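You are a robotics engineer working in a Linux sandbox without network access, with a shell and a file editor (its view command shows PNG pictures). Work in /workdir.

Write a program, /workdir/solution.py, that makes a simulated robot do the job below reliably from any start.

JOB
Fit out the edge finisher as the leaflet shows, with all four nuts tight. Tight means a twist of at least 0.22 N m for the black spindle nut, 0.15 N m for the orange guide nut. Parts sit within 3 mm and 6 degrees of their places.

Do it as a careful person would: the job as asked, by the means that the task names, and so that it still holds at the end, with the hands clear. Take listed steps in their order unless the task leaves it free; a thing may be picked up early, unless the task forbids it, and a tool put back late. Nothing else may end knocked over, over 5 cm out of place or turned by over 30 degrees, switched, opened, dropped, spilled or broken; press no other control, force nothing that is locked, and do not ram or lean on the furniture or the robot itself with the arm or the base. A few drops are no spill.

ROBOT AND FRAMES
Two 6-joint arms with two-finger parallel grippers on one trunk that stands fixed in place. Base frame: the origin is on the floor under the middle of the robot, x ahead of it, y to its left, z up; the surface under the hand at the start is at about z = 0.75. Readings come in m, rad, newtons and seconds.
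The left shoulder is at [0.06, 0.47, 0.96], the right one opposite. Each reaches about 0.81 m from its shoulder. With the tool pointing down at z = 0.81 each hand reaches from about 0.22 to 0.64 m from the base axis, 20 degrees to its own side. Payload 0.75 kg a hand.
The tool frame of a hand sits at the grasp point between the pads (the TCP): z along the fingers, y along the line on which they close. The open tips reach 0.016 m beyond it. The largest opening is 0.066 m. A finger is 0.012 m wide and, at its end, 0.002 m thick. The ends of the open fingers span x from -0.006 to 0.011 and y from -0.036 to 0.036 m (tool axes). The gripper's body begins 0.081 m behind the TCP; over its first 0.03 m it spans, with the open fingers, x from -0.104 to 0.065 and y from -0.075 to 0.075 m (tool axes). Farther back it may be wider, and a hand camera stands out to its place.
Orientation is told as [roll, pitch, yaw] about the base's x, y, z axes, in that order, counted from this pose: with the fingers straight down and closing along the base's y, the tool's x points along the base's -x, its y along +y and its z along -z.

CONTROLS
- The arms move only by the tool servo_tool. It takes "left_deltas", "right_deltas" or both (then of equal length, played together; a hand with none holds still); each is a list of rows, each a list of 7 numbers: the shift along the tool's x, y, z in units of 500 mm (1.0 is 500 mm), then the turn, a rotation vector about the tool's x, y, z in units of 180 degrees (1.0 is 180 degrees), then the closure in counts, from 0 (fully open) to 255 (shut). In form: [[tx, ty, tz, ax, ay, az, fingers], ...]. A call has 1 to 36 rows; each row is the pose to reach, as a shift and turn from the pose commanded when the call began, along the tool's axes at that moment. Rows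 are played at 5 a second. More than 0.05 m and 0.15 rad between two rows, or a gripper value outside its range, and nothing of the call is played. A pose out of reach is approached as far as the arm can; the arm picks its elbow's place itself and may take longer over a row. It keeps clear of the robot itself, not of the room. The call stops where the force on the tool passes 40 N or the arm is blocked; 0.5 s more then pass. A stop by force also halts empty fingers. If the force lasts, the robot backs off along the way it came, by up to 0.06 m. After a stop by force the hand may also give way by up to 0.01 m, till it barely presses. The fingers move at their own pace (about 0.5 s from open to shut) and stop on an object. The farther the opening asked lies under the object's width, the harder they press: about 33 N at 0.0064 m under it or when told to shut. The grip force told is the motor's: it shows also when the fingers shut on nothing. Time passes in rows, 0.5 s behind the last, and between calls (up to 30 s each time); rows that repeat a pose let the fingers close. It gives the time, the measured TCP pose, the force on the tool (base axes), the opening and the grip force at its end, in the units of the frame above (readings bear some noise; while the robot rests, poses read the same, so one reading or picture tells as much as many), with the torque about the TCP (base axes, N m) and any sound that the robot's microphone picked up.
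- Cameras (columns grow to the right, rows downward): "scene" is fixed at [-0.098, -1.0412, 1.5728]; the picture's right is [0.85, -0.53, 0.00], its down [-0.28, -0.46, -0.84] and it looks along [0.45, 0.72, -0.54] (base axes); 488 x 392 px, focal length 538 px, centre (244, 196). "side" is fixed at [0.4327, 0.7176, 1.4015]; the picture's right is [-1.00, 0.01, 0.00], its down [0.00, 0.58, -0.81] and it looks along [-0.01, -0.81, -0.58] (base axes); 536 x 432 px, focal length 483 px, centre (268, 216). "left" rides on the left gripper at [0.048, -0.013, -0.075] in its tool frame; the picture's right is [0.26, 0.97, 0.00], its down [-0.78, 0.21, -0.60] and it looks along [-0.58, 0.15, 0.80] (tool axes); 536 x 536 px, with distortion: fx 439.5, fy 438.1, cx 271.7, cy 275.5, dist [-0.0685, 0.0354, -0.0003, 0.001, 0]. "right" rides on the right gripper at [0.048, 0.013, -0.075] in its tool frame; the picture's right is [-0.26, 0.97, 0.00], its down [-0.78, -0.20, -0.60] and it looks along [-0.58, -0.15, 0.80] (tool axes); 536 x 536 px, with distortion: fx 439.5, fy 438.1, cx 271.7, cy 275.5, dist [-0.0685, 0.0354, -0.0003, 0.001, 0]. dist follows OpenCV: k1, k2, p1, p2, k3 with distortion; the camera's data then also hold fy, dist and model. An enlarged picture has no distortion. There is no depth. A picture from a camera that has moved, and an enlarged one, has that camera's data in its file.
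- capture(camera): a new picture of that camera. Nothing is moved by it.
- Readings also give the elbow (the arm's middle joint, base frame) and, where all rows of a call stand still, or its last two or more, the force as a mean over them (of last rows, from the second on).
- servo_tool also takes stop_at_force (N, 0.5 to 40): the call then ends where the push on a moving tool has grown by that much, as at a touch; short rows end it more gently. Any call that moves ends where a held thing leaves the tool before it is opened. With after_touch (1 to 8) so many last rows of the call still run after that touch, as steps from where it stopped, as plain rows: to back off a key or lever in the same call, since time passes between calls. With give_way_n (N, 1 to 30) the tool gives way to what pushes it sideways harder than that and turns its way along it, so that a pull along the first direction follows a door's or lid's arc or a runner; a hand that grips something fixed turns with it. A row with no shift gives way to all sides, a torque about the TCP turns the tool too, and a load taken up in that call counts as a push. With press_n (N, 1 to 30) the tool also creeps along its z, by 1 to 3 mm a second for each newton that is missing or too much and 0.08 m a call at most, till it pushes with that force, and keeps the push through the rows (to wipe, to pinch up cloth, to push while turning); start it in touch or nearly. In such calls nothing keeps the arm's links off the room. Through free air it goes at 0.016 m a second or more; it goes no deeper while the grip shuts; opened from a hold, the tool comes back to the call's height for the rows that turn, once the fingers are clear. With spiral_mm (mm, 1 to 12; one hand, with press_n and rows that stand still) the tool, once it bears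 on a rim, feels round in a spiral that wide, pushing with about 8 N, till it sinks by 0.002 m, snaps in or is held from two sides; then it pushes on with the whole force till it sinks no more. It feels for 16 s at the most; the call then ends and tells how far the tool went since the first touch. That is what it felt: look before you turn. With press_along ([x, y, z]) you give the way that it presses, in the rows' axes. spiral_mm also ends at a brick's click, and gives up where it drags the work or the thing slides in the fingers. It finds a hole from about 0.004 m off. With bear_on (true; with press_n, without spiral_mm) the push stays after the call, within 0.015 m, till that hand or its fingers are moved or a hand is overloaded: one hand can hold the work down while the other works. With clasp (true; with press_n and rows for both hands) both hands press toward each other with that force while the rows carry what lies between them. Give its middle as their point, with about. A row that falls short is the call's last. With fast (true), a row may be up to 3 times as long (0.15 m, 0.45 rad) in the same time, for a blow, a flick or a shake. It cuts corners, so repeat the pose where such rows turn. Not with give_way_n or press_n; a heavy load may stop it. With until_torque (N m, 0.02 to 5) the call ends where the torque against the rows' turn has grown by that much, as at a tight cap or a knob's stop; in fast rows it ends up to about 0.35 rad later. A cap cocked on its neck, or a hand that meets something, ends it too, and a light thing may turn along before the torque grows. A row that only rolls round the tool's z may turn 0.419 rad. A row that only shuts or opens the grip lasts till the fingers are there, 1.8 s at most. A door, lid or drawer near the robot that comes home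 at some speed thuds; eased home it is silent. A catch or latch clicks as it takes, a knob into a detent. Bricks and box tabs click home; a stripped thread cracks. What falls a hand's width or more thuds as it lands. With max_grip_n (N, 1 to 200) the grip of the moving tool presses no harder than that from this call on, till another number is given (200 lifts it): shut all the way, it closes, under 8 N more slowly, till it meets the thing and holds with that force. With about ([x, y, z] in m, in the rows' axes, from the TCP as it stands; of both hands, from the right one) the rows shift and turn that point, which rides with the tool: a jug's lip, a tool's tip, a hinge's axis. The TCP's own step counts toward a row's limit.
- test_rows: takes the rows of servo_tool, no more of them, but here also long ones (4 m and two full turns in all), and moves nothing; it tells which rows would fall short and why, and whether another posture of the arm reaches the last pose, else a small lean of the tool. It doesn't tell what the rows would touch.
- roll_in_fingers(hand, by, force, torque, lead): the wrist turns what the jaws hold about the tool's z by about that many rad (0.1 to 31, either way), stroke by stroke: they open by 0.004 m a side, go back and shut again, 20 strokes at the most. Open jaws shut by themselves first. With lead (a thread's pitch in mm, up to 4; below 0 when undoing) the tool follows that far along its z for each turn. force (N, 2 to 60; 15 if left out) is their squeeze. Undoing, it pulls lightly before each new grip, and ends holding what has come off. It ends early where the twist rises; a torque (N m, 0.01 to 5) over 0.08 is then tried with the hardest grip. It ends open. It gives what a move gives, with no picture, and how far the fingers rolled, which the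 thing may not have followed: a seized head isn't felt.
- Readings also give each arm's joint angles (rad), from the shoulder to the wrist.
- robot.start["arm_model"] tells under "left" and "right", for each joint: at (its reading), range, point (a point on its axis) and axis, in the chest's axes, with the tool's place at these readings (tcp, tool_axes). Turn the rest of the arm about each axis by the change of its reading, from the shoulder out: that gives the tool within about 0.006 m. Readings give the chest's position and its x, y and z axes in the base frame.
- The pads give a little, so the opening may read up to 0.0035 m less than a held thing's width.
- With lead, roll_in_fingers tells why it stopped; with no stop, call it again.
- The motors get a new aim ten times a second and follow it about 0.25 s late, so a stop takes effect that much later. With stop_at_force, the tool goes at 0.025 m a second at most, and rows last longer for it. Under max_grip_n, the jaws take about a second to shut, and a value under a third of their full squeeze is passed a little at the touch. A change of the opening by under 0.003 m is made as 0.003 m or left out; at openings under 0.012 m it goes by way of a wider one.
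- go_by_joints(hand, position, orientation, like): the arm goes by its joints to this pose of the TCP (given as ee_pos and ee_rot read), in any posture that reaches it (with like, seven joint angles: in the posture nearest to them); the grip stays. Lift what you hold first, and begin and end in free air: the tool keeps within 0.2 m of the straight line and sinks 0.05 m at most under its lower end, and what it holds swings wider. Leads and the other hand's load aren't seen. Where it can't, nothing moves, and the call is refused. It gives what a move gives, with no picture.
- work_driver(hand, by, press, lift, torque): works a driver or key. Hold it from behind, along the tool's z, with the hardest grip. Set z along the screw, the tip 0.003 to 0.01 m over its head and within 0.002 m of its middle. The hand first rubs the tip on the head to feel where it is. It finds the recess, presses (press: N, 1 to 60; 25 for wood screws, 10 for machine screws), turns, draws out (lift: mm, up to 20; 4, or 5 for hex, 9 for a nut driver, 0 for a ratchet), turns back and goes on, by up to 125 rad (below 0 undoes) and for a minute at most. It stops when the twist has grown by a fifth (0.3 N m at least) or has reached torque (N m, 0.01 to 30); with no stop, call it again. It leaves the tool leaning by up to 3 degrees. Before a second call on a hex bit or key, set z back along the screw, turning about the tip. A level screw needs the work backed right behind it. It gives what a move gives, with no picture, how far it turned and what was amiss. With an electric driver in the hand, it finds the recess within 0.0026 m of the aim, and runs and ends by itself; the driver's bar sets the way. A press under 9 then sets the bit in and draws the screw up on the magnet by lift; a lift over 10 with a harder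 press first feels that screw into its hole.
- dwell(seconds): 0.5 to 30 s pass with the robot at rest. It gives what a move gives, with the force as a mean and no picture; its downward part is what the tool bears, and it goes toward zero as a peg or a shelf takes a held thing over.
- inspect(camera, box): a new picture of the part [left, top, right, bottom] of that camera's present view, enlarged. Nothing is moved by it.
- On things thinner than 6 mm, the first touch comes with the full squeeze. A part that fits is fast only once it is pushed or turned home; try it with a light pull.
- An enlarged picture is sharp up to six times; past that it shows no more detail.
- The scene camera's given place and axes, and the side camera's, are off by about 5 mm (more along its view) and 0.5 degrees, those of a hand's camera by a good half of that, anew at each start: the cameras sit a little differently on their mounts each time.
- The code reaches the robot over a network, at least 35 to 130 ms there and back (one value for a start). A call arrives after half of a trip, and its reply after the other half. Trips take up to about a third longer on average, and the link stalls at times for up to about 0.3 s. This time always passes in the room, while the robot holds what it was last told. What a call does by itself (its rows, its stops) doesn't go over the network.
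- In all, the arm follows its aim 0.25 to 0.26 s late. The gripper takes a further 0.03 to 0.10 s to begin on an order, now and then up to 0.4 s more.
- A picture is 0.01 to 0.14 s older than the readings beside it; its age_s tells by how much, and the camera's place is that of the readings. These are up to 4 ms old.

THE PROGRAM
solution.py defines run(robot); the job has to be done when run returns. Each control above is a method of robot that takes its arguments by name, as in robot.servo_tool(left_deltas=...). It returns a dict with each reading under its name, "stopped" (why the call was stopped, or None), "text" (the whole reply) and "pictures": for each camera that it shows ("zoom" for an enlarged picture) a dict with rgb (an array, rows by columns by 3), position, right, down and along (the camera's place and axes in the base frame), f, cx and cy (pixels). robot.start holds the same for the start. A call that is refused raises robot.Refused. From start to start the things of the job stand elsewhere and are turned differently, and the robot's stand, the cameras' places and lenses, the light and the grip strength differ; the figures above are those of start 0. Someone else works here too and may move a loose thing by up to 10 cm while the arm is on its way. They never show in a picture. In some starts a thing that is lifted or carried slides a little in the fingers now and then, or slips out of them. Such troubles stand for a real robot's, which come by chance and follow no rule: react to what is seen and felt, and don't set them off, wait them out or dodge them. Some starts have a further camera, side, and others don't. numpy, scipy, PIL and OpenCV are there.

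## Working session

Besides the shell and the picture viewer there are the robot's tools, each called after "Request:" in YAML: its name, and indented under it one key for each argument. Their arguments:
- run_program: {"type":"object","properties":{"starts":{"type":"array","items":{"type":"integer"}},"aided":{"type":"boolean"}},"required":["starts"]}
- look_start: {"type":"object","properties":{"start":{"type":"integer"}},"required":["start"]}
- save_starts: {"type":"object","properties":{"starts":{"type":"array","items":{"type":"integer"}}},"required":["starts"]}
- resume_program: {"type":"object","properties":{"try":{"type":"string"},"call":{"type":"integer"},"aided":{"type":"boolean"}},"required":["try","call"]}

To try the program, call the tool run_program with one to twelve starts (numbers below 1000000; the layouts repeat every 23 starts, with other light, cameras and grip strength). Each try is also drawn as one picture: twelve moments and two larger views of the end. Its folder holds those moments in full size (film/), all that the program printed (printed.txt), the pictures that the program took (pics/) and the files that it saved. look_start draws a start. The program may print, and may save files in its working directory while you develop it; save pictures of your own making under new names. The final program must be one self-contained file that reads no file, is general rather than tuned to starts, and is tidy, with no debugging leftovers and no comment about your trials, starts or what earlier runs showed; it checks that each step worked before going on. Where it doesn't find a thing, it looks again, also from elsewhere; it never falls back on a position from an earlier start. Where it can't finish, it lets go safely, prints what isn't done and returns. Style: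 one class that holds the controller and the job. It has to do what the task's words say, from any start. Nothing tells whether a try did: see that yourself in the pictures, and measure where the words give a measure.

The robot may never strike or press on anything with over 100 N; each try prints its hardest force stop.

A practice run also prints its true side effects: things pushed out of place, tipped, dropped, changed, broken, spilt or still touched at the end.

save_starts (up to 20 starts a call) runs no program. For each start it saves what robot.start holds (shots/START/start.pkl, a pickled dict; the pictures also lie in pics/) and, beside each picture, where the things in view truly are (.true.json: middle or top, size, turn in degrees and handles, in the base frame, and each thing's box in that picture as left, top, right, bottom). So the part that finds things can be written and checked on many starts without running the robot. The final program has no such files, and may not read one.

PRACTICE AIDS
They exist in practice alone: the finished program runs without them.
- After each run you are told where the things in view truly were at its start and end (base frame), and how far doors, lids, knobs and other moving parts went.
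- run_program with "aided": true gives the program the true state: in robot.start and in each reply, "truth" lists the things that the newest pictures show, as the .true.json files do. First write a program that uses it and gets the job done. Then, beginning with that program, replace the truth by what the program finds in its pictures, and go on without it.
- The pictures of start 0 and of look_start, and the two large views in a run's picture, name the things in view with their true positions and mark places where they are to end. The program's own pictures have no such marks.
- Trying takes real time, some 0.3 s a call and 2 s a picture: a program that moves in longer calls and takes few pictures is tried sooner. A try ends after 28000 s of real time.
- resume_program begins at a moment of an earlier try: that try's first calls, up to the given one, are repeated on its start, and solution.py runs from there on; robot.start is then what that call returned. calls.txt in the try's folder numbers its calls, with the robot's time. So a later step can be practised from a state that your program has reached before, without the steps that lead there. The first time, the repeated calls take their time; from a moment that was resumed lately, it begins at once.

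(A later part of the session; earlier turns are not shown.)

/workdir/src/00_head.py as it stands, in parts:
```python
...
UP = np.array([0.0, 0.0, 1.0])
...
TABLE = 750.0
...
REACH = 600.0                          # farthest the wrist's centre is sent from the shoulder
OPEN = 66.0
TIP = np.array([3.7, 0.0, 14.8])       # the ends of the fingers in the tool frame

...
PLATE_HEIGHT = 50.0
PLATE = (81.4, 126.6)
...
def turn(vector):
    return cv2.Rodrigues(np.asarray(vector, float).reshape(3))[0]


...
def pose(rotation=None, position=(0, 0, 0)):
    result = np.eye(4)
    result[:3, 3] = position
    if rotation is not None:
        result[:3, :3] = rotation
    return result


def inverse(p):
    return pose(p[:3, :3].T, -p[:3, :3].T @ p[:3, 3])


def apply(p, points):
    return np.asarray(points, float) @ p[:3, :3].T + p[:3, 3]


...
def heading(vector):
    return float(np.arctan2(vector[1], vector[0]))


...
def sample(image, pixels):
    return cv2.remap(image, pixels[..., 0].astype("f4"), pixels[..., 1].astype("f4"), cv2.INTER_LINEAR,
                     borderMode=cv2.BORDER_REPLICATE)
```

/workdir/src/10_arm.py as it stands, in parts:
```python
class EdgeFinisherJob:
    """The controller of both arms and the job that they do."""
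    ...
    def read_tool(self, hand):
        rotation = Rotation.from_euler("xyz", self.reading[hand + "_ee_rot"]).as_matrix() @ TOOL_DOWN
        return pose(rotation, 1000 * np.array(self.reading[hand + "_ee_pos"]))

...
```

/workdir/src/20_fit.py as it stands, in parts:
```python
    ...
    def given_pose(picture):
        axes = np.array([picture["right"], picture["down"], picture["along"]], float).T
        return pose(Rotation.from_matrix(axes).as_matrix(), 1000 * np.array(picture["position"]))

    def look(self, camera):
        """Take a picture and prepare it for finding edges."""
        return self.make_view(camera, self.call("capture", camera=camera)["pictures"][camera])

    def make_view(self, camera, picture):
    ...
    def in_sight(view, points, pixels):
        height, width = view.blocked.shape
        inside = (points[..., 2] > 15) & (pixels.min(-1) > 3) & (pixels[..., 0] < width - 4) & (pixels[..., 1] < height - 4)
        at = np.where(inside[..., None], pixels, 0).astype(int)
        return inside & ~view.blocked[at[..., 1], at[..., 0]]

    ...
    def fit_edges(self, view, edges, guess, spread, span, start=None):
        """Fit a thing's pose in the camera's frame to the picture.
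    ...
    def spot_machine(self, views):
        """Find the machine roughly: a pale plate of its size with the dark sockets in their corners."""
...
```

```bash
cd /workdir; cat src/20_fit.py; cat dev/hook.py dev/mk.sh dev/x1.py dev/coarse.py dev/mont.py dev/base.py
```

```text
    # -------------------------------------------------------------------------------------- pictures

    @staticmethod
    def given_pose(picture):
        axes = np.array([picture["right"], picture["down"], picture["along"]], float).T
        return pose(Rotation.from_matrix(axes).as_matrix(), 1000 * np.array(picture["position"]))

    def look(self, camera):
        """Take a picture and prepare it for finding edges."""
        return self.make_view(camera, self.call("capture", camera=camera)["pictures"][camera])

    def make_view(self, camera, picture):
        rgb = picture["rgb"].astype("f4")
        red, green, blue = cv2.split(rgb)
        pale = 0.7 * blue + 0.3 * green - 0.6 * np.maximum(red - blue, 0)
        lifted = 16 * np.sqrt(rgb + 6)
        grey = lifted.mean(2, keepdims=True)
        channels = cv2.GaussianBlur(np.dstack([pale, 0.58 * grey + 1.2 * (lifted - grey)]), (0, 0), 0.7)
        view = SimpleNamespace(picture=picture, rgb=rgb, channels=channels, hand=None,
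                               blocked=np.zeros(pale.shape, bool), camera=self.given_pose(picture))
        if camera in HANDS:
            arm = self.arm[camera]
            view.hand, view.tool, view.angles = camera, view.camera @ inverse(arm.mount), self.read_angles(camera)
            view.camera = self.camera_pose(arm, view.tool, view.angles)
            view.blocked = self.finger_mask(view, self.opening(camera))
        return view

    @staticmethod
    def pixels(view, points):
        """Where points, given in the camera's frame, lie in the picture."""
        picture = view.picture
        flat = points[..., :2] / np.maximum(points[..., 2:], 1.0)
        if "dist" in picture:
            k1, k2, p1, p2, k3 = picture["dist"]
            x, y = flat[..., 0], flat[..., 1]
            r2 = np.minimum(x * x + y * y, 1.5)
            gain = 1 + r2 * (k1 + r2 * (k2 + r2 * k3))
            flat = np.stack([x * gain + 2 * p1 * x * y + p2 * (r2 + 2 * x * x),
                             y * gain + 2 * p2 * x * y + p1 * (r2 + 2 * y * y)], -1)
        return flat * (picture["f"], picture.get("fy", picture["f"])) + (picture["cx"] - 0.5, picture["cy"] - 0.5)

    @staticmethod
    def in_sight(view, points, pixels):
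        height, width = view.blocked.shape
        inside = (points[..., 2] > 15) & (pixels.min(-1) > 3) & (pixels[..., 0] < width - 4) & (pixels[..., 1] < height - 4)
        at = np.where(inside[..., None], pixels, 0).astype(int)
        return inside & ~view.blocked[at[..., 1], at[..., 0]]

    def project_edges(self, view, relative, points, tangents):
        """Edge points in the camera's frame, their pixels and their outward normals in the picture."""
        seen = apply(relative, points)
        pixels = self.pixels(view, seen)
        step = self.pixels(view, apply(relative, points + 0.1 * tangents)) - pixels
        step /= np.linalg.norm(step, axis=1)[:, None] + 1e-12
        return seen, pixels, np.stack([-step[:, 1], step[:, 0]], 1)

    @staticmethod
    def scan(view, pixels, normals, polarity, span):
        """Offsets and strengths of the edges that cross each normal."""
        offsets = np.arange(-span - 1, span + 1.1, 0.5)
        line = pixels[:, None] + offsets[None, :, None] * normals[:, None]
        across = normals[:, None, ::-1] * (1, -1)
        profile = sum(sample(view.channels, line + k * across) for k in (-1, 0, 1)) / 3
        drop = profile[:, :-2] - profile[:, 2:]
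        slope = np.where(polarity[:, None] == 0, np.linalg.norm(drop[..., 1:], axis=2), drop[..., 0] * polarity[:, None])
        before, here, after = slope[:, :-2], slope[:, 1:-1], slope[:, 2:]
        peak = (here > before) & (here >= after) & (here > 2.5)
        fine = 0.25 * (before - after) / np.minimum(before - 2 * here + after, -1e-6)
        return offsets[2:-2] + np.where(peak, fine, 0), np.where(peak, here / (here + 10), 0)

    def fit_edges(self, view, edges, guess, spread, span, start=None):
        """Fit a thing's pose in the camera's frame to the picture.

        edges(eye) gives its edge points as seen from a place in its own frame; spread is the doubt in
        the guess, as six deviations or as a covariance, in its own axes.
        """
        prior = np.diag(1 / np.square(spread)) if np.ndim(spread) == 1 else np.linalg.inv(spread)
        fit = SimpleNamespace(pose=guess if start is None else start, support=0.0, share=0.0, information=0 * prior)
        for limit in [s for s in (30, 16, 9, 5) if s <= span] + [3, 2.5]:
            blur = 0.42 * limit if limit > 5 else 0.27 * limit
            points, tangents, polarity = edges(inverse(fit.pose)[:3, 3])
            seen, pixels, normals = self.project_edges(view, fit.pose, points, tangents)
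            use = self.in_sight(view, seen, pixels)
            if use.sum() < 8:
                fit.support = fit.share = 0.0
                break
            points, pixels, normals = points[use], pixels[use], normals[use]
            offsets, strengths = self.scan(view, pixels, normals, polarity[use], limit)
            for _ in range(4):
                seen = apply(fit.pose, points)
                now = self.pixels(view, seen)
                gaps = offsets - ((now - pixels) * normals).sum(1)[:, None]
                votes = strengths * np.exp(-0.5 * (gaps / blur) ** 2)
                total = votes.sum(1)
                weights, residuals = total / (total + 0.08), (votes * gaps).sum(1) / (total + 1e-9)
                rate = np.stack([((self.pixels(view, seen + 0.01 * axis) - now) * normals).sum(1) / 0.01
                                 for axis in fit.pose[:3, :3].T], 1)
                rate = np.hstack([rate, np.cross(points, rate)])
                fit.information = rate.T @ (rate * weights[:, None]) / blur ** 2
                pull = rate.T @ (weights * residuals) / blur ** 2 - prior @ difference(guess, fit.pose)
                fit.pose = fit.pose @ nudge(np.linalg.solve(fit.information + prior, pull))
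            fit.support, fit.share = weights.sum(), weights.mean()
        return fit

    # --------------------------------------------------------------------------------------- fingers

    @staticmethod
    def finger_corners(width, side, rise):
        """The inner and outer corners of a finger's cross-section, this far above its end."""
        inner, outer = side * (width / 2 + 0.098 * rise), side * (width / 2 + 2.2 + 0.426 * rise)
        return np.array([[4.9 + 0.357 * rise, inner, -rise], [-4.9 - 0.357 * rise, inner, -rise],
                         [-4.9 - 0.205 * rise, outer, -rise], [4.9 + 0.205 * rise, outer, -rise]])

    def finger_mask(self, view, width):
        mask = np.zeros(view.rgb.shape[:2], "u1")
        for side in (1, -1):
            corners = np.vstack([self.finger_corners(width, side, rise) for rise in range(0, 61, 10)])
            pixels = self.pixels(view, apply(self.arm[view.hand].tip, corners))
            cv2.fillConvexPoly(mask, cv2.convexHull(pixels.astype("i4")), 1)
        return cv2.dilate(mask, np.ones((9, 9), "u1")) > 0

    def finger_edges(self, width):
        edges = []
        for side in (1, -1):
            end, low, high = (self.finger_corners(width, side, rise) for rise in (0, 30, 45))
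            for a, b, count in ((end[0], end[1], 6), (end[1], high[1], 24), (low[3], end[3], 24)):
                edges.append((segment(*(a, b)[::side], count), 0))
        return gather(edges)

    def find_fingers(self, hand):
        """Learn from their outlines where the fingers are in front of the camera."""
        arm = self.arm[hand]
        view = self.look(hand)
        view.blocked[:] = False
        edges = self.finger_edges(self.opening(hand))
        guess = inverse(arm.mount) @ pose(None, TIP)
        dark = cv2.GaussianBlur(np.log(view.rgb.max(2) + 10), (0, 0), 1.5)
        shifts = np.stack(np.meshgrid(*[np.arange(-8, 8.1, 1.0)] * 3), -1).reshape(-1, 3)
        seen, _, normals = self.project_edges(view, guess, *edges[:2])
        pixels = self.pixels(view, seen + shifts[:, None])
        contrast = np.clip(sample(dark, pixels + 5 * normals) - sample(dark, pixels - 5 * normals), -0.5, 0.8).mean(1)
        fit = self.fit_edges(view, lambda eye: edges, guess, [4, 4, 4, 0.005, 0.005, 0.005], 9,
                             shifted(guess, shifts[contrast.argmax()]))
        if fit.share > 0.6:
            arm.tip = fit.pose
        return fit.share > 0.6

    # --------------------------------------------------------------------------------------- machine

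    def machine_edges(self, eye):
        """The edges of the machine that show from this place in its frame."""
        x, y = PLATE
        corners = [(x, -y, 0), (x, y, 0), (-x, y, 0), (-x, -y, 0)]
        groups = [[(segment(corners[i], corners[(i + 1) % 4], 40 if i % 2 else 60), 1) for i in range(4)]]
        solids = [None]
        for px, py, radius, height in POSTS.values():
            foot, first, _, second = cylinder_outline(eye, (px, py), radius - 0.1, 0, height - 1, 4)
            groups.append([(foot, -1), (first, 0), (second, 0)])
            solids.append(((px, py), radius + 2, 0, height + 1))
        *centre, radius, height = ROUND_SOCKET
        groups.append([(edge, -1) for edge in cylinder_outline(eye, centre, radius, 0, height, 18)])
        solids.append((centre, radius + 2, 0, height + 1))
        *centre, half, height = SQUARE_SOCKET
        groups.append([(edge, -1) for edge in box_outline(eye, centre, half, 0, height, 4)[0]])
        solids.append((centre, 1.3 * half + 2, 0, height + 1))
        points, tangents, polarity = gather(sum(groups, []))
        owner = np.concatenate([np.full(sum(len(e[0]) for e, _ in group), i) for i, group in enumerate(groups)])
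        shows = np.ones(len(points), bool)
        for i, solid in enumerate(solids):
            if solid:
                shows &= (owner == i) | ~hidden(points, eye, *solid)
        for part in self.fitted:
            for centre, radius, low, high in self.cylinders(part.kind, part.seat):
                shows &= ~hidden(points, eye, centre, radius + 2, low - 1, high + 1)
        return points[shows], tangents[shows], polarity[shows]

    @staticmethod
    def cylinders(kind, place):
        """Upright cylinders that together cover a part."""
        radius, height, _ = PARTS[kind]
        spots = np.linspace(-1, 1, 15) * (GUIDE_HALF_LENGTH - 6) if kind == "guide" else [0]
        radius *= {"guide": 1.15, "wax": 1.35}.get(kind, 1)
        return [(apply(place, (x, 0, 0))[:2], radius, place[2, 3], place[2, 3] + height) for x in spots]

    def spot_machine(self, views):
        """Find the machine roughly: a pale plate of its size with the dark sockets in their corners."""
        cell = 4.0
        xs, ys = np.arange(150, 800, cell), np.arange(-450, 450, cell)
        grid = np.stack([*np.meshgrid(xs, ys, indexing="ij"), np.full((len(xs), len(ys)), TABLE + PLATE_HEIGHT)], -1)
        pale, dark = np.zeros((2, len(xs), len(ys)), "f4")
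        for view in views:
            seen = apply(inverse(view.camera), grid)
            pixels = self.pixels(view, seen)
            shows = self.in_sight(view, seen, pixels)
            red, green, blue = cv2.split(sample(view.rgb, pixels) + 1)
            warm = np.percentile((blue / red)[shows & (green > 70)], 15)
            grey = (blue / red > 1.38 * warm) & (red / green > 0.85) & (green > 70)
            pale += shows * (grey - 0.7 * ((blue / red < 1.2 * warm) & (green > 70)))
            dark += shows & (green < 60)
        a, b = np.meshgrid(*[np.arange(-45, 46) * cell] * 2, indexing="ij")
        best = (-np.inf, None)
        for yaw in np.radians(np.arange(-30, 31, 2)):
            x, y = a * np.cos(yaw) + b * np.sin(yaw), b * np.cos(yaw) - a * np.sin(yaw)
            margin = np.maximum(np.abs(x) - PLATE[0], np.abs(y) - PLATE[1])
            inside, band = margin < 0, (margin >= 0) & (margin < 24)
            sockets = (np.hypot(x - ROUND_SOCKET[0], y - ROUND_SOCKET[1]) < 24) | \
                      (np.hypot(x - SQUARE_SOCKET[0], y - SQUARE_SOCKET[1]) < 18)
            score = sum(cv2.filter2D(image, -1, kernel.astype("f4"), borderType=cv2.BORDER_CONSTANT) for image, kernel in (
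                (pale, inside / inside.sum() - band / band.sum()),
                (dark, 0.5 * (sockets / sockets.sum() - inside / inside.sum()))))
            i, j = np.unravel_index(score.argmax(), score.shape)
            if score[i, j] > best[0]:
                best = (score[i, j], pose(turn(UP * yaw), grid[i, j]))
        return best[1]

    def search_machine(self, view):
        """Fit the machine in a picture whose camera pose is still some degrees in doubt."""
        guess = inverse(view.camera) @ self.machine
        smooth = cv2.GaussianBlur(view.channels[..., 0], (0, 0), 3)
        slopes = np.dstack([cv2.Sobel(smooth, cv2.CV_32F, *order) / 8 for order in ((1, 0), (0, 1))])
        points, tangents, polarity = self.machine_edges(inverse(guess)[:3, 3])
        tilts = np.stack(np.meshgrid(*[np.arange(-0.2, 0.201, 0.01)] * 2, [0]), -1).reshape(-1, 3)
        tilts = Rotation.from_rotvec(tilts).as_matrix()
        starts = []
        for roll in np.arange(-0.15, 0.151, 0.03):
            rolled = pose(turn(UP * roll)) @ guess
            seen, _, normals = self.project_edges(view, rolled, points, tangents)
            seen = seen @ tilts.transpose(0, 2, 1)
            pixels = self.pixels(view, seen)
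            drop = -(sample(slopes, pixels) * normals).sum(2) * polarity
            score = (np.tanh(drop / 4) * self.in_sight(view, seen, pixels)).sum(1)
            starts.append((score.max(), pose(tilts[score.argmax()]) @ rolled))
        starts.sort(key=lambda start: -start[0])
        fits = [self.fit_edges(view, self.machine_edges, guess, [50, 50, 50, 0.1, 0.1, 0.1], 16, start)
                for _, start in starts[:5]]
        return max(fits, key=lambda fit: fit.support)

    def calibrate(self):
        """Fit the arms' errors and the machine's place to all pictures of the machine so far."""
        arm_spread = np.r_[[2.0] * 3, [0.012] * 2, 0.02, 0.02, 0.02, 0.04, 0.04, 0.05, [3.0] * 3, [0.007] * 3]
        prior = 1 / np.r_[arm_spread, arm_spread, 50, 50, 0.5, 0.2] ** 2
        floor = np.diag(np.r_[[0.3] * 3, [0.001] * 3] ** 2)
        for _ in range(3):
            values = np.r_[self.arm["left"].errors, self.arm["right"].errors,
                           0, 0, self.machine[2, 3] - TABLE - PLATE_HEIGHT, 0]
            normal, pull = np.diag(prior), -prior * values
            for sighting in self.sightings:
                arm = self.arm[sighting.hand]
                camera = self.camera_pose(arm, sighting.tool, sighting.angles)
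                _, axes, points = self.forward(arm, sighting.angles)
                centre, rotation = self.machine[:3, 3], self.machine[:3, :3]
                turns = [(axis, points[0]) for axis in np.eye(3)[:2]] + list(zip(axes, points))
                rates = [np.r_[axis, 0, 0, 0] for axis in np.eye(3)]
                rates += [np.r_[np.cross(axis, centre - point), axis] for axis, point in turns]
                rates += [np.r_[axis, 0, 0, 0] for axis in camera[:3, :3].T]
                rates += [np.r_[np.cross(axis, centre - camera[:3, 3]), axis] for axis in camera[:3, :3].T]
                rate = np.zeros((len(prior), 6))
                first = 17 * HANDS.index(sighting.hand)
                rate[first:first + 17], rate[34:] = rates, -np.eye(6)[[0, 1, 2, 5]]
                rate = np.hstack([rate[:, :3] @ rotation, rate[:, 3:] @ rotation]).T
                error = -difference(self.machine, camera @ sighting.fit.pose)
                weight = np.linalg.inv(np.linalg.inv(sighting.fit.information + 1e-6 * np.eye(6)) + floor)
                sighting.misfit = error @ weight @ error
                weight /= 1 + sighting.misfit / 40 if sighting.weighed else 1
                normal += rate.T @ weight @ rate
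                pull += rate.T @ weight @ error
            step = np.linalg.solve(normal, pull)
            self.arm["left"].errors += step[:17]
            self.arm["right"].errors += step[17:34]
            self.machine = pose(turn(UP * step[37]) @ self.machine[:3, :3], self.machine[:3, 3] + step[34:37])
        for sighting in self.sightings:
            sighting.weighed = True

    def note_sighting(self, view, fit):
        self.sightings.append(SimpleNamespace(hand=view.hand, tool=view.tool, angles=view.angles, fit=fit, weighed=False))
        self.calibrate()
        view.camera = self.camera_pose(self.arm[view.hand], view.tool, view.angles)

    def viewpoint(self, hand, target, yaw, lean, height):
        """The fingers' pose at this height from which the camera has the target ahead of their ends."""
        camera = pose(attitude(yaw, lean)) @ inverse(self.arm[hand].tip)
        ray = camera[:3, :3] @ (0, -0.2, 1)
        position = np.asarray(target) + ray * (height + camera[2, 3] - target[2]) / ray[2] - camera[:3, 3]
        return pose(attitude(yaw, lean), position)

    def learn_arm(self, hand):
        """Look at the machine from several postures to learn where the hand truly is."""
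        arm = self.arm[hand]
        views, good = [], 0
        for yaw, lean, height in ((0.5, 0.0, 1010), (0.0, 0.0, 1000), (1.1, 0.1, 1000), (1.65, 0.15, 980), (0.8, -0.2, 975),
                                  (0.4, 0.35, 945), (-0.45, 0.15, 980), (0.75, 0.15, 950), (1.2, 0.35, 960)):
            self.follow(hand, [self.viewpoint(hand, self.machine[:3, 3], -arm.side * yaw, lean, height)])
            self.call("dwell", seconds=0.5)
            if not views and not self.find_fingers(hand):
                continue
            view = self.look(hand)
            views.append(view)
            if good < 2:
                fit = self.search_machine(view)
            else:
                fit = self.fit_edges(view, self.machine_edges, inverse(view.camera) @ self.machine, [8, 8, 8, 0.03, 0.03, 0.03], 16)
            if fit.share > 0.6 and fit.support > 70:
                self.note_sighting(view, fit)
                good += 1
        if good < 4:
            raise Setback(f"the {hand} hand's camera does not make out the machine")
        return views


import pickle, time, traceback
class Rec:
    def __init__(s,robot):
        s._r=robot; s.start=robot.start; s.Refused=robot.Refused; s.log=[('start',{},robot.start)]; s.truth=robot.start.get('truth')
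    def __getattr__(s,n):
        def f(**kw):
            r=getattr(s._r,n)(**kw)
            if r.get('pictures') and 'truth' in r: s.truth=r['truth']
            s.log.append((n,kw,r)); return r
        return f
_F=open('o.txt','w')
np.set_printoptions(linewidth=200,suppress=True,precision=2)
def P(*a): print(*a,file=_F,flush=True)
def run(robot):
    rec=Rec(robot); job=EdgeFinisherJob(rec)
    try: experiment(job,rec)
    except Exception: P(traceback.format_exc())
    pickle.dump(rec.log,open('log.pkl','wb'))
    pickle.dump({k:v for k,v in job.__dict__.items() if k!='robot' and not callable(v)},open('state.pkl','wb'))
#!/bin/bash
cd /workdir; cat src/[0-8]*.py dev/hook.py "$@" > solution.py; python3 -m py_compile solution.py; date
def experiment(j,rec):
    for h in HANDS: j.park(h)
    j.machine=j.spot_machine([j.look('scene')]);P(j.machine[:3,3],heading(j.machine[:,0]))
    for h in HANDS:
        j.learn_arm(h);j.park(h);a=j.arm[h]
        P(h,a.errors[:3],np.degrees(a.errors[3:11]),a.errors[11:14],np.degrees(a.errors[14:]),difference(inverse(a.mount)@pose(None,TIP),a.tip)*[1,1,1,57,57,57])
    P(j.machine[:3,3],heading(j.machine[:,0]));P([(round(s.fit.share,2),int(s.fit.support),round(s.misfit,1)) for s in j.sightings])
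    rng=np.random.default_rng(0)
    for h in HANDS:
        a=j.arm[h]
        for k in range(8):
            r=rng.uniform(380,640);yaw=-a.side*rng.uniform(.3,.7);lean=max(0,(r-560)/200)
            tip=pose(attitude(yaw+rng.normal()*.2,lean),a.shoulder*[1,1,0]+along(yaw)*r+UP*rng.uniform(915,930))
            j.follow(h,[shifted(tip,UP*20),tip]);n=len(rec.log);e0=tip[:3,3]-j.tip_pose(h)[:3,3]
            e=j.settle(h,tip);P(h,int(r),e0,e,np.degrees(difference(j.tip_pose(h),tip)[3:]),len(rec.log)-n)
            tip=shifted(tip,[1.5,-1,-8]);n=len(rec.log)
            e=j.settle(h,tip);P('      ',e,np.degrees(difference(j.tip_pose(h),tip)[3:]),len(rec.log)-n)
        j.park(h)
import pickle,numpy as np,cv2,sys
def rect(pic,z,x0=0.2,y0=-0.4,res=0.004,nx=130,ny=200):
    X,Y=np.meshgrid(x0+res*np.arange(nx),y0+res*np.arange(ny),indexing='ij')
    d=np.stack([X,Y,0*X+z],-1)-pic['position']
    zz=d@pic['along'];u=pic['cx']+pic['f']*(d@pic['right'])/zz-.5;v=pic['cy']+pic['f']*(d@pic['down'])/zz-.5
    return cv2.remap(pic['rgb'],u.astype('f4'),v.astype('f4'),cv2.INTER_LINEAR)
out=[]
for s in range(12):
    st=pickle.load(open(f'shots/{s}/start.pkl','rb'))
    best=None
    sc=[]
    for c in ('scene','side'):
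        im=rect(st['pictures'][c],0.801).astype('f4')
        r,g,b=im[...,0]+1,im[...,1]+1,im[...,2]+1
        grey=((b/r>0.85)&(g>70)&(r/g>0.85)).astype('f4'); dark=(im.max(-1)<60).astype('f4')
        sc.append((grey,dark))
    for yaw in np.radians(np.arange(-30,31,1.)):
        k=np.arange(-45,46)*4.;A,B=np.meshgrid(k,k,indexing='ij')
        u=A*np.cos(yaw)+B*np.sin(yaw);v=-A*np.sin(yaw)+B*np.cos(yaw)
        ins=(abs(u)<82)&(abs(v)<125);band=(abs(u)<102)&(abs(v)<145)&~ins
        K=(ins/ins.sum()-band/band.sum()).astype('f4')
        S=sum(cv2.filter2D(g,-1,K,borderType=cv2.BORDER_CONSTANT) for g,d in sc)
        i,j=np.unravel_index(S.argmax(),S.shape)
        if best is None or S[i,j]>best[0]: best=(S[i,j],0.2+i*.004,-.4+j*.004,yaw)
    _,x,y,yaw=best
    R=np.array([[np.cos(yaw),-np.sin(yaw)],[np.sin(yaw),np.cos(yaw)]])
    t=''
    for n,p in dict(A=(12,50),B=(12,-50),sL=(-60,95),sR=(-60,-95),ring=(58,104),sq=(60,-106),bar=(-60,0)).items():
        P=np.array([x,y])+R@p/1000
        t+=f' {n} L{np.hypot(P[0]-.06,P[1]-.47)*1000:.0f}/R{np.hypot(P[0]-.06,P[1]+.47)*1000:.0f}'
    print(s,'%.2f %.3f %.3f %3.0f'%(best[0],x,y,np.degrees(yaw)),t)
    out.append((x,y,yaw))
pickle.dump(out,open('dev/mpose.pkl','wb'))
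import sys
from PIL import Image, ImageDraw
def mont(files,out='/workdir/v/a.png',cols=3,size=None,label=True):
    ims=[Image.open(f).convert('RGB') if isinstance(f,str) else Image.fromarray(f) for f in files]
    if size: ims=[i.resize((size,int(size*i.size[1]/i.size[0])),Image.LANCZOS) for i in ims]
    w=max(i.size[0] for i in ims);h=max(i.size[1] for i in ims)
    W=Image.new('RGB',(w*min(cols,len(ims)),h*((len(ims)+cols-1)//cols)))
    for k,i in enumerate(ims):
        if label: ImageDraw.Draw(i).text((2,2),files[k].split('/')[-1] if isinstance(files[k],str) else str(k),fill=(0,255,0))
        W.paste(i,((k%cols)*w,(k//cols)*h))
    W.save(out)
if __name__=='__main__':
    mont(sys.argv[3:],cols=int(sys.argv[1]),size=int(sys.argv[2]) or None)
import numpy as np, pickle, time
from scipy.spatial.transform import Rotation as Rot
R0=np.diag([-1.,1,-1])
def rpy(r): return Rot.from_euler('xyz',r).as_matrix()@R0
class Dev:
    def __init__(s,robot):
        s.r=robot; s.last=robot.start; s.log=[('start',{},robot.start)]; s.grip={'left':0,'right':0}
    def call(s,name,**kw):
        t=time.time()
        try: r=getattr(s.r,name)(**kw)
        except s.r.Refused as e:
            print('REFUSED',name,e); return None
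        if 'left_ee_pos' in r: s.last=r
        r['_dt']=time.time()-t
        s.log.append((name,kw,r)); return r
    def pose(s,h): return np.array(s.last[h+'_ee_pos']),rpy(s.last[h+'_ee_rot'])
    def rel(s,h,dp,dr=(0,0,0),step=0.03,hold=0,grip=None,**kw):
        p,R=s.pose(h)
        d=R.T@np.array(dp,float); w=R.T@np.array(dr,float)
        if grip is not None: s.grip[h]=grip
        n=int(max(1,np.ceil(np.linalg.norm(d)/step),np.ceil(np.linalg.norm(w)/0.12)))
        rows=[list(d*min(k,n)/n/0.5)+list(w*min(k,n)/n/np.pi)+[s.grip[h]] for k in range(1,n+1+hold)]
        return s.call('servo_tool',**{h+'_deltas':[[float(x) for x in r] for r in rows]},**kw)
    def go(s,h,p,r=(0,0,0),**kw):
        p0,Ra=s.pose(h)
        return s.rel(h,np.array(p)-p0,Rot.from_matrix(rpy(r)@Ra.T).as_rotvec(),**kw)
    def save(s): pickle.dump(s.log,open('log.pkl','wb'))
def ori(yaw,lean,side=0.0):
    return Rot.from_euler('xyz',[side,-lean,yaw]).as_matrix()@R0
SH={'left':np.array([.06,.47,.96]),'right':np.array([.06,-.47,.96])}
def reach(h,p,R): return np.linalg.norm(np.array(p)-0.2*R[:,2]-SH[h])
def goR(s,h,p,R,**kw):
    p0,Ra=s.pose(h)
    return s.rel(h,np.array(p)-p0,Rot.from_matrix(R@Ra.T).as_rotvec(),**kw)
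Dev.goR=goR
JI=[0,1,3,4,5,6]
def T(R,p):
    M=np.eye(4);M[:3,:3]=R;M[:3,3]=p;return M
def inv(M): return T(M[:3,:3].T,-M[:3,:3].T@M[:3,3])
def rv(w): return Rot.from_rotvec(w).as_matrix()
def lg(R): return Rot.from_matrix(R).as_rotvec()
def fk(m,q):
    G=T(np.eye(3),[0,0,.96]);ax=[];pt=[]
    for i,x in zip(JI,q):
        a=np.array(m['axis'][i]);a=a/np.linalg.norm(a);p=np.array(m['point'][i])
        ax.append(G[:3,:3]@a);pt.append(G[:3,:3]@p+G[:3,3]);R=rv(a*(x-m['at'][i]));G=G@T(R,p-R@p)
    E=G@T(Rot.from_matrix(np.array(m['tool_axes']).T).as_matrix(),np.array(m['tcp']));ax=np.array(ax)
    return E,np.vstack([np.cross(ax,E[:3,3]-np.array(pt)).T,ax.T])
def ik(m,E,q):
    for _ in range(20):
        F,J=fk(m,q);e=np.r_[E[:3,3]-F[:3,3],lg(E[:3,:3]@F[:3,:3].T)];q=q+np.clip(np.linalg.solve(J.T@J+1e-7*np.eye(6),J.T@e),-.3,.3)
        if abs(e).max()<1e-6:break
    return q
def cmd(s,h,Es,**kw):
    rows=[]
    for E in Es:
        D=inv(s.C[h])@E;rows.append([float(x) for x in np.r_[D[:3,3]/.5,lg(D[:3,:3])/np.pi]]+[s.grip[h]])
    r=s.call('servo_tool',**{h+'_deltas':rows},**kw);s.C[h]=Es[-1];r['cmd']=Es[-1];return r
Dev.cmd=cmd;Dev.C={}
def home(s,h,p,R):
    r=s.call('go_by_joints',hand=h,position=list(p),orientation=[float(x) for x in Rot.from_matrix(R@R0).as_euler('xyz')]);s.C[h]=T(R,p);r['cmd']=s.C[h];return r
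Dev.home=home
```

View /workdir/start0/pics/000_scene.png

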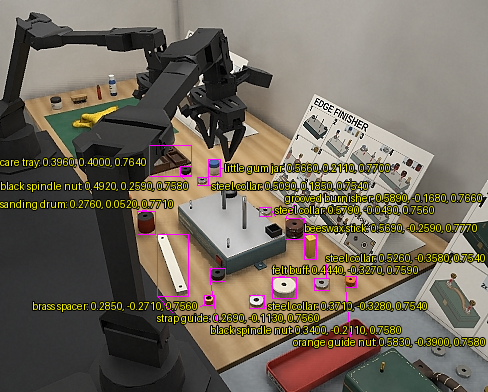

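```bash
cd /workdir; ls shots/4 shots/4/pics runs/011_start4 runs/011_start4/pics | head -60; python3 dev/mont.py 4 400 shots/{0,1,2,3,4,5,6,7,8,9,10,11}/pics/*scene.png
```

```text
runs/011_start4:
calls.txt
film
film.png
log.pkl
o.txt
pics
printed.txt
solution.py
state.pkl

runs/011_start4/pics:
000_left.json
000_left.png
000_right.json
000_right.png
000_scene.json
000_scene.png
000_side.json
000_side.png
004_scene.json
004_scene.png
007_left.json
007_left.png
008_left.json
008_left.png
012_left.json
012_left.png
016_left.json
016_left.png
020_left.json
020_left.png
024_left.json
024_left.png
028_left.json
028_left.png
032_left.json
032_left.png
036_left.json
036_left.png
040_left.json
040_left.png

shots/4:
pics
start.pkl

shots/4/pics:
000_left.json
000_left.png
000_left.true.json
000_right.json
000_right.png
000_right.true.json
000_scene.json
000_scene.png
000_scene.true.json
000_side.json
000_side.png
000_side.true.json
```

View /workdir/v/a.png

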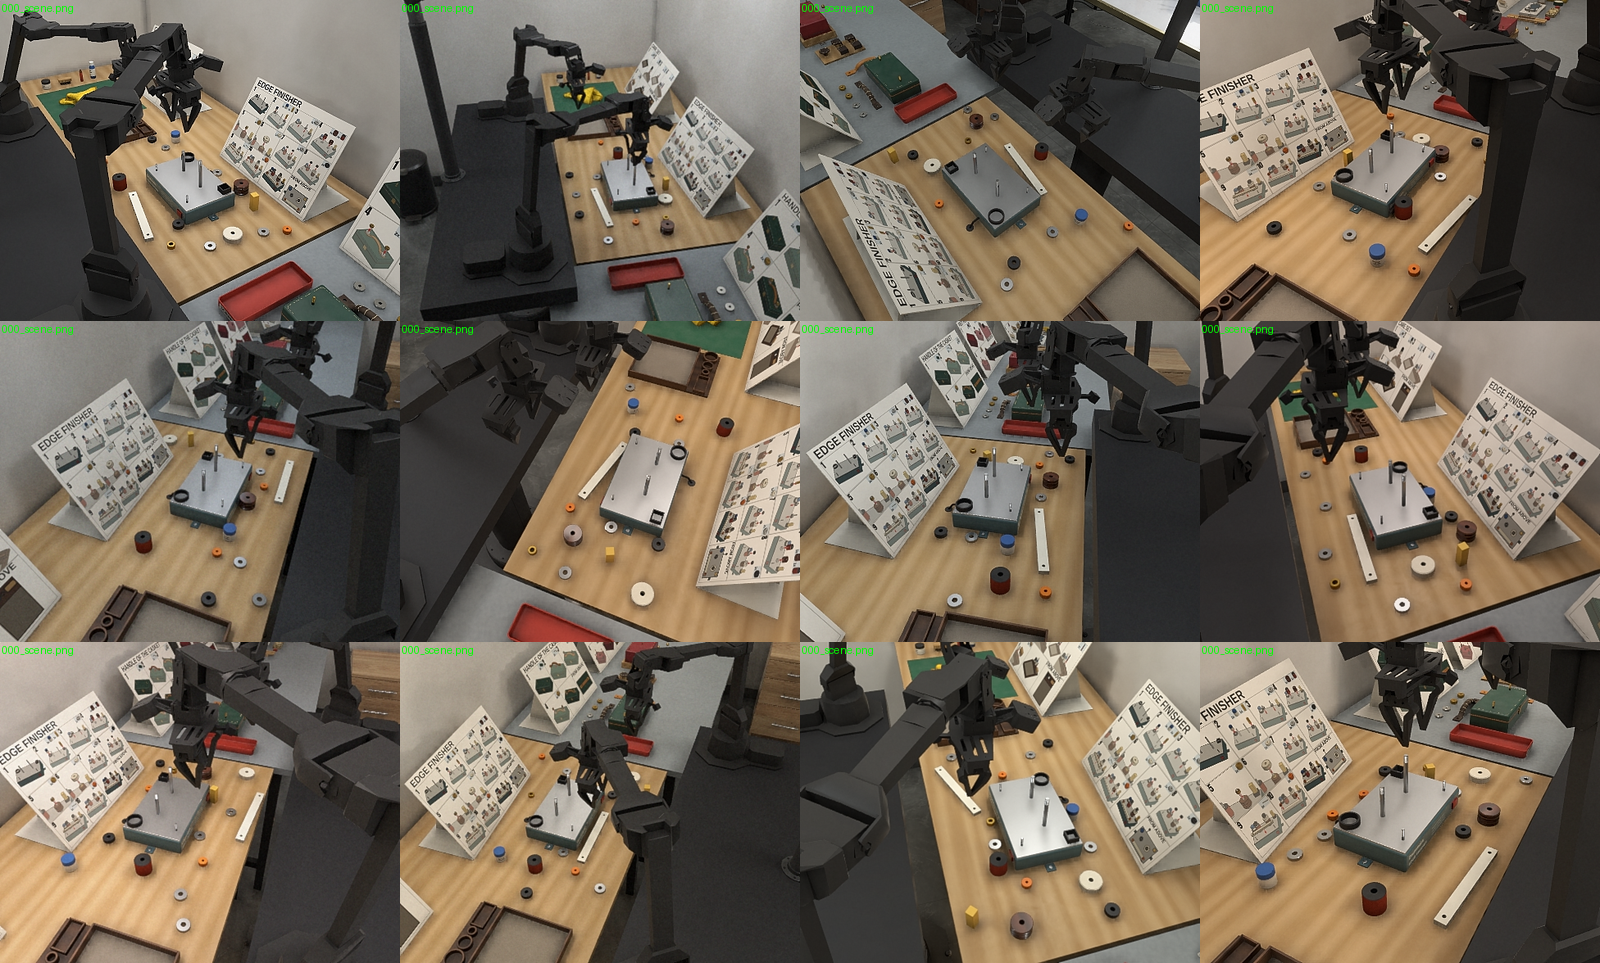

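```bash
cd /workdir; cat > dev/off.py <<'EOF'
import sys,pickle,glob,types,numpy as np,cv2,time,json
sys.path.insert(0,'/workdir/dev')
from mont import mont
np.set_printoptions(linewidth=200,suppress=True,precision=2)
_src=''.join(open(f).read() for f in sorted(glob.glob('/workdir/src/[0-8]*.py')))
open('/tmp/built.py','w').write(_src)
exec(compile(_src,'/tmp/built.py','exec'))
def job(start):
    return EdgeFinisherJob(SimpleNamespace(start=start,Refused=Exception))
def shot(s): return pickle.load(open(f'/workdir/shots/{s}/start.pkl','rb'))
def runlog(r): return pickle.load(open(glob.glob(f'/workdir/runs/{r:03d}_*/log.pkl')[0] if isinstance(r,int) else f'/workdir/runs/{r}/log.pkl','rb'))
def runstate(r): return pickle.load(open(glob.glob(f'/workdir/runs/{r:03d}_*/state.pkl')[0] if isinstance(r,int) else f'/workdir/runs/{r}/state.pkl','rb'))
EOF
python3 - <<'EOF'
import re
p='/workdir/src/20_fit.py';s=open(p).read()
a=s.index("    def spot_machine");b=s.index("    def search_machine")
new='''    def spot_machine(self, views):
        """Find the machine roughly: a plain pale plate of its size, whose edges then fit the pictures."""
        cell = 4.0
        xs, ys = np.arange(150, 800, cell), np.arange(-450, 450, cell)
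        grid = np.stack([*np.meshgrid(xs, ys, indexing="ij"), np.full((len(xs), len(ys)), TABLE + PLATE_HEIGHT)], -1)
        pale = np.zeros(grid.shape[:2], "f4")
        for view in views:
            seen = apply(inverse(view.camera), grid)
            pixels = self.pixels(view, seen)
            red, green, blue = cv2.split(sample(view.rgb, pixels) + 1)
            lit = self.in_sight(view, seen, pixels) & (green > 70)
            if lit.sum() > 2000:
                wood = np.percentile((blue / red)[lit], 15)
                pale += lit * ((blue / red > 1.38 * wood) & (red / green > 0.85)) - 0.7 * (lit & (blue / red < 1.2 * wood))
        a, b = np.meshgrid(*[np.arange(-45, 46) * cell] * 2, indexing="ij")
        yaws, scores = np.radians(np.arange(-30, 31, 3)), []
        for yaw in yaws:
            margin = np.maximum(np.abs(a * np.cos(yaw) + b * np.sin(yaw)) - PLATE[0],
                                np.abs(b * np.cos(yaw) - a * np.sin(yaw)) - PLATE[1])
            inside, band = margin < 0, (margin >= 0) & (margin < 24)
            kernel = (inside / inside.sum() - band / band.sum()).astype("f4")
            scores.append(cv2.filter2D(pale, -1, kernel, borderType=cv2.BORDER_CONSTANT))
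        scores, best = np.array(scores), (0.0, None)
        for _ in range(5):
            k, i, j = np.unravel_index(scores.argmax(), scores.shape)
            scores[:, np.linalg.norm(grid - grid[i, j], axis=2) < 60] = -np.inf
            guess = pose(turn(UP * yaws[k]), grid[i, j])
            fits = [(view, self.fit_edges(view, self.machine_edges, inverse(view.camera) @ guess,
                                          [12, 12, 3, 0.01, 0.01, 0.06], 9)) for view in views if not view.hand]
            support = sum(fit.support for _, fit in fits) / len(fits)
            if support > best[0] and grid[i, j, 0] < REACH + 30:
                view, fit = max(fits, key=lambda pair: pair[1].support)
                found = view.camera @ fit.pose
                best = (support, pose(turn(UP * heading(found[:, 0])), [*found[:2, 3], TABLE + PLATE_HEIGHT]))
        self.spot_support = best[0]
        return best[1] if best[0] > 60 else None

'''
open(p,'w').write(s[:a]+new+s[b:])
EOF
cat > dev/t1.py <<'EOF'
from off import *
mp=pickle.load(open('/workdir/dev/mpose.pkl','rb'))
for s in range(12):
    st=shot(s);j=job(st);t=time.time();o=[]
    for cams in (['scene'],['side'],['scene','side']):
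        m=j.spot_machine([j.make_view(c,st['pictures'][c]) for c in cams])
        o.append('None' if m is None else '%s %.1f s%d'%(m[:2,3]-np.array(mp[s][:2])*1000,np.degrees(heading(m[:,0])),j.spot_support))
    print(s,o,round(time.time()-t,1))
EOF
python3 dev/t1.py
```

```text
0 ['[11.9   1.61] -0.2 s309', '[1.32 5.62] -0.1 s313', '[1.33 5.48] -0.1 s311'] 1.1
1 ['[  2.55 -24.75] -0.2 s315', '[0.63 1.6 ] -0.2 s324', '[0.63 1.63] -0.2 s320'] 1.0
2 ['[-0.24 -6.52] -0.7 s331', '[ 2.75 35.47] 2.9 s158', '[-0.19 -6.45] -0.7 s317'] 1.0
3 ['[ 5.11 -7.88] 0.2 s313', '[-1.64  2.67] -0.4 s323', '[-1.64  2.63] -0.4 s319'] 1.3
4 ['[ 1.94 -1.13] 0.2 s321', '[ 3.15 -3.93] 0.1 s341', '[ 3.14 -3.92] 0.1 s331'] 1.3
5 ['[1.96 2.48] 0.6 s342', '[-0.9  15.79] 0.0 s265', '[1.96 2.49] 0.6 s303'] 1.3
6 ['[-3.82  2.98] 0.3 s315', '[1.35 6.08] -0.2 s311', '[-3.82  3.03] 0.3 s313'] 1.2
7 ['[ 3.52 -5.23] -0.2 s316', '[-0.56  1.6 ] 1.2 s188', '[ 3.52 -5.21] -0.2 s306'] 1.3
8 ['[-7.53 35.98] 1.7 s184', '[10.12  0.82] 0.1 s334', '[10.12  0.83] 0.1 s314'] 1.2
9 ['[-3.43 -5.12] -0.7 s275', '[2.54 0.77] -0.2 s334', '[2.57 0.86] -0.2 s304'] 1.0
10 ['[ -4.36 -13.05] -0.1 s320', '[ 0.13 -0.98] -0.1 s340', '[ 0.13 -0.97] -0.1 s330'] 1.2
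11 ['[-3.36  9.53] 5.8 s170', '[1.78 0.71] -0.2 s308', '[4.61 6.12] 0.2 s311'] 1.3
```

```bash
cd /workdir; python3 - <<'EOF'
p='/workdir/src/20_fit.py';s=open(p).read()
s=s.replace("        self.spot_support = best[0]\n","")
s=s.replace('''        view = self.look(hand)
        view.blocked[:] = False
''','''        view = self.look(hand)
        arm.mount = inverse(self.read_tool(hand)) @ self.given_pose(view.picture)
        view.blocked[:] = False
''')
open(p,'w').write(s)
p='/workdir/dev/x1.py';s=open(p).read()
s=s.replace("[j.look('scene')]","[j.look(c) for c in ('scene','side')]")
open(p,'w').write(s)
EOF
dev/mk.sh dev/x1.py
```

```text
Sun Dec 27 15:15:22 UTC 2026
```

Request:
run_program:
  starts: [4]
  aided: true

```text
start 4: the program ran to its end; ended at 326 s after 282 calls; force stops 0; side effects: none; picture: runs/012_start4/film.png
truly, at the start (base frame, m): steel collar middle [0.292, 0.232, 0.754], turned 123.0 degrees; sanding drum middle [0.537, 0.274, 0.771], turned -158.0 degrees; steel collar middle [0.222, 0.315, 0.754], turned -121.0 degrees; steel collar middle [0.339, -0.15, 0.754], turned -97.0 degrees; grooved burnisher middle [0.336, 0.019, 0.766], turned 171.0 degrees; brass spacer middle [0.415, -0.317, 0.756], turned -12.0 degrees; felt buff middle [0.698, -0.209, 0.759], turned -83.0 degrees; steel collar middle [0.494, -0.183, 0.754], turned -91.0 degrees; strap guide middle [0.256, -0.13, 0.756], turned 92.0 degrees; beeswax stick middle [0.617, -0.217, 0.777], turned -55.0 degrees; little gum jar middle [0.344, 0.161, 0.77], turned 165.0 degrees; black spindle nut middle [0.327, 0.358, 0.758], turned 0.0 degrees; orange guide nut middle [0.355, 0.227, 0.758], turned -11.0 degrees; black spindle nut middle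 [0.336, -0.271, 0.758], turned 46.0 degrees; orange guide nut middle [0.309, -0.072, 0.758], turned 13.0 degrees; leaflet middle [0.736, 0.085, 0.883], turned -89.0 degrees
truly, at the end (base frame, m): steel collar middle [0.292, 0.232, 0.754], turned 123.0 degrees; sanding drum middle [0.537, 0.274, 0.771], turned -158.0 degrees; steel collar middle [0.222, 0.315, 0.754], turned -121.0 degrees; steel collar middle [0.339, -0.15, 0.754], turned -97.0 degrees; grooved burnisher middle [0.336, 0.019, 0.766], turned 171.0 degrees; brass spacer middle [0.415, -0.317, 0.756], turned -12.0 degrees; felt buff middle [0.698, -0.209, 0.759], turned -83.0 degrees; steel collar middle [0.494, -0.183, 0.754], turned -91.0 degrees; strap guide middle [0.256, -0.13, 0.756], turned 92.0 degrees; beeswax stick middle [0.617, -0.217, 0.777], turned -55.0 degrees; little gum jar middle [0.344, 0.161, 0.77], turned 165.0 degrees; black spindle nut middle [0.327, 0.358, 0.758], turned 0.0 degrees; orange guide nut middle [0.355, 0.227, 0.758], turned -11.0 degrees; black spindle nut middle [0.336, -0.271, 0.758], turned 46.0 degrees; orange guide nut middle [0.309, -0.072, 0.758], turned 13.0 degrees; scrap tray middle [0.395, -0.433, 0.763], turned -90.0 degrees
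```

```bash
cd /workdir; cat $(ls -d runs/* | tail -1)/o.txt
```

```text
[447.14   8.1  800.  ] 0.0019906157088148742
left [-0.   -0.    0.43] [ 0.15  0.72  0.   -0.4  -0.28  0.26  2.07 -0.93] [ 0.63 -0.64 -2.34] [-0.16  0.04  0.11] [-1.18 -1.13  4.33  0.18  0.13  0.04]
right [-0.27  0.38 -1.  ] [-0.16 -0.17  0.86  0.16  0.05 -1.5  -0.84 -3.84] [-0.55 -0.95 -2.8 ] [-0.05 -0.14 -0.14] [-2.25  0.43  3.43 -0.09  0.01  0.02]
[442.99  11.84 800.03] 0.009707696182419455
[(np.float64(0.9), 271, np.float64(1.7)), (np.float64(0.9), 279, np.float64(1.0)), (np.float64(0.89), 293, np.float64(0.9)), (np.float64(0.89), 296, np.float64(1.0)), (np.float64(0.9), 254, np.float64(2.6)), (np.float64(0.88), 269, np.float64(1.8)), (np.float64(0.9), 230, np.float64(1.2)), (np.float64(0.89), 239, np.float64(0.7)), (np.float64(0.89), 286, np.float64(0.7)), (np.float64(0.9), 266, np.float64(0.7)), (np.float64(0.9), 273, np.float64(0.1)), (np.float64(0.9), 295, np.float64(0.7)), (np.float64(0.88), 291, np.float64(0.5)), (np.float64(0.9), 242, np.float64(1.2)), (np.float64(0.88), 250, np.float64(2.0)), (np.float64(0.89), 192, np.float64(2.9)), (np.float64(0.89), 253, np.float64(1.1)), (np.float64(0.89), 277, np.float64(1.6))]
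left 545 [ 0.55 -0.04 -2.83] [-0.2   0.17 -0.39] [-0.27  0.14 -0.21] 11
       [ 0.18 -0.14  0.97] [ 0.09 -0.15  0.32] 10
left 591 [-1.86 -0.69 -5.84] [-0.27 -0.07 -0.57] [ 0.09  0.14 -0.17] 11
       [ 0.24 -0.01  0.07] [-0.12 -0.31  0.27] 10
left 521 [-1.62  1.76  2.48] [ 0.27 -0.03  0.47] [-0.06 -0.37 -0.12] 4
       [0.08 0.07 0.19] [ 0.07 -0.38  0.29] 6
left 602 [  0.74  -0.7  -10.55] [ 0.05  0.11 -0.47] [-0.02 -0.06  0.16] 4
       [ 0.07 -0.08  0.23] [-0.08 -0.06  0.17] 4
left 604 [-0.63  1.55  3.62] [-0.42 -0.41 -0.61] [ 0.03  0.15 -0.16] 12
       [ 0.54  0.33 -0.13] [-0.12  0.04 -0.1 ] 12
left 387 [1.11 0.7  3.35] [-0.15  0.1  -0.17] [ 0.05 -0.41  0.23] 2
       [-0.21 -0.29  1.44] [-0.14 -0.46 -0.28] 2
left 540 [ -2.39  -1.09 -11.55] [-0.08 -0.04  0.77] [ 0.03 -0.43 -0.01] 6
       [-0.1   0.12 -0.6 ] [-0.08 -0.25 -0.  ] 5
left 558 [-0.26  0.66 -6.64] [ 0.23 -0.04 -0.43] [-0.04 -0.34 -0.25] 4
       [-0.06 -0.02 -0.51] [-0.04 -0.29 -0.25] 2
right 415 [-4.09 -0.56  3.7 ] [-0.04  0.24  0.14] [-0.03 -0.1   0.15] 4
       [ 0.11  0.19 -0.56] [-0.04  0.18  0.13] 1
right 506 [0.04 2.55 1.78] [-0.29 -0.01 -0.02] [ 0.03 -0.43  0.42] 12
       [ 0.33  0.04 -0.42] [-0.05 -0.03  0.19] 1
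right 528 [ 1.11 -2.85  1.38] [-0.05  0.08  0.35] [ 0.19 -0.84 -0.24] 3
       [-0.08  0.34 -0.54] [-0.04 -0.07  0.29] 5
right 481 [-1.5   0.52  1.63] [-0.01 -0.   -0.17] [ 0.08 -0.03  0.17] 8
       [ 0.14 -0.01 -0.29] [-0.09  0.14 -0.08] 1
right 401 [-1.99 -3.07  0.04] [-0.4   0.29 -0.18] [-0.04  0.02  0.01] 12
       [-0.03 -0.06  0.02] [ 0.17 -0.42 -0.38] 5
right 607 [ -3.35  -1.59 -12.65] [0.88 0.92 2.63] [ 0.12 -0.09 -0.07] 12
       [-0.29  0.18  0.3 ] [ 0.41  0.61 -0.07] 8
right 497 [ 1.92 -1.13  3.91] [0.29 0.11 0.61] [ 0.07 -0.29  0.25] 5
       [0.3  0.22 0.78] [-0.17 -0.76 -0.25] 12
right 485 [-0.02 -1.73  4.94] [-0.09 -0.06 -0.08] [-0.13 -0.47 -0.06] 5
       [0.03 0.4  0.25] [ 0.34 -0.57  0.08] 3
```

```bash
cd /workdir; sed -i 's/TIP = np.array(\[3.7, 0.0, 14.8\]) /TIP = np.array([3.5, 0.0, 16.0]) /' src/00_head.py; cat >> dev/hook.py <<'EOF'
NAMES={'steel collar':'collar','sanding drum':'drum','grooved burnisher':'burnisher','brass spacer':'spacer','felt buff':'felt','strap guide':'guide','beeswax stick':'wax','little gum jar':'jar','black spindle nut':'black nut','orange guide nut':'orange nut'}
EOF
python3 - <<'EOF'
import pickle
l=pickle.load(open('/workdir/runs/012_start4/log.pkl','rb'))
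print(l[0][2]['truth'][:2]); print(l[0][2]['truth'][8]);print([t['name'] if 'name' in t else t for t in l[0][2]['truth']])
print([k for k in l[1][2]]); print(l[1][2]['text'])
EOF
```

```text
[{'name': 'steel collar', 'centre': [0.292, 0.232, 0.754], 'size': [0.032, 0.032, 0.009], 'yaw': 123.0, 'tilt': 0, 'foot_top_z': [0.75, 0.759]}, {'name': 'sanding drum', 'centre': [0.537, 0.274, 0.771], 'size': [0.043, 0.043, 0.042], 'yaw': -158.0, 'tilt': 0, 'foot_top_z': [0.75, 0.792]}]
{'name': 'strap guide', 'centre': [0.256, -0.13, 0.756], 'size': [0.22, 0.024, 0.012], 'yaw': 92.0, 'tilt': 0, 'foot_top_z': [0.75, 0.762]}
['steel collar', 'sanding drum', 'steel collar', 'steel collar', 'grooved burnisher', 'brass spacer', 'felt buff', 'steel collar', 'strap guide', 'beeswax stick', 'little gum jar', 'black spindle nut', 'orange guide nut', 'black spindle nut', 'orange guide nut', 'leaflet']
['stopped', 'text', 'time_s', 'left_ee_pos', 'left_ee_rot', 'left_ft_force', 'left_torque', 'left_grip_width', 'left_grasp_force', 'left_joint angles', 'left_elbow', 'right_ee_pos', 'right_ee_rot', 'right_ft_force', 'right_torque', 'right_grip_width', 'right_grasp_force', 'right_joint angles', 'right_elbow', "left joints allow a turn about the tool's z of", 'chest position', 'chest axes', 'truth', 'pictures']
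time_s: 2.7
left_ee_pos: [0.2843, 0.4692, 1.0157]
left_ee_rot: [0.002, 0.001, -0.003]
left_ft_force: [6.1, -1.5, 0.9]
left_torque: [-0.02, -0.12, 0.03]
left_grip_width: 0.066
left_grasp_force: 0.1
left_joint angles: [0.005, -0.435, 0.0, 2.145, -0.002, 1.435, 0.002]
left_elbow: [-0.0121, 0.47, 1.2569]
right_ee_pos: [0.265, -0.1183, 1.0816]
right_ee_rot: [-0.009, 0.002, 0.002]
right_ft_force: [-1.2, -1.6, -1.7]
right_torque: [0.12, -0.04, 0.04]
right_grip_width: 0.066
right_grasp_force: 0.1
right_joint angles: [1.044, 0.175, 0.0, 1.274, -0.003, 1.702, 1.042]
right_elbow: [0.1162, -0.3741, 1.2449]
left joints allow a turn about the tool's z of: [2.967, -2.967]
chest position: [0.0, -0.0, 0.9599]
chest axes: [[1.0, 0.0, 0.0], [0.0, 1.0, 0.0], [0.0, 0.0, 1.0]]
```

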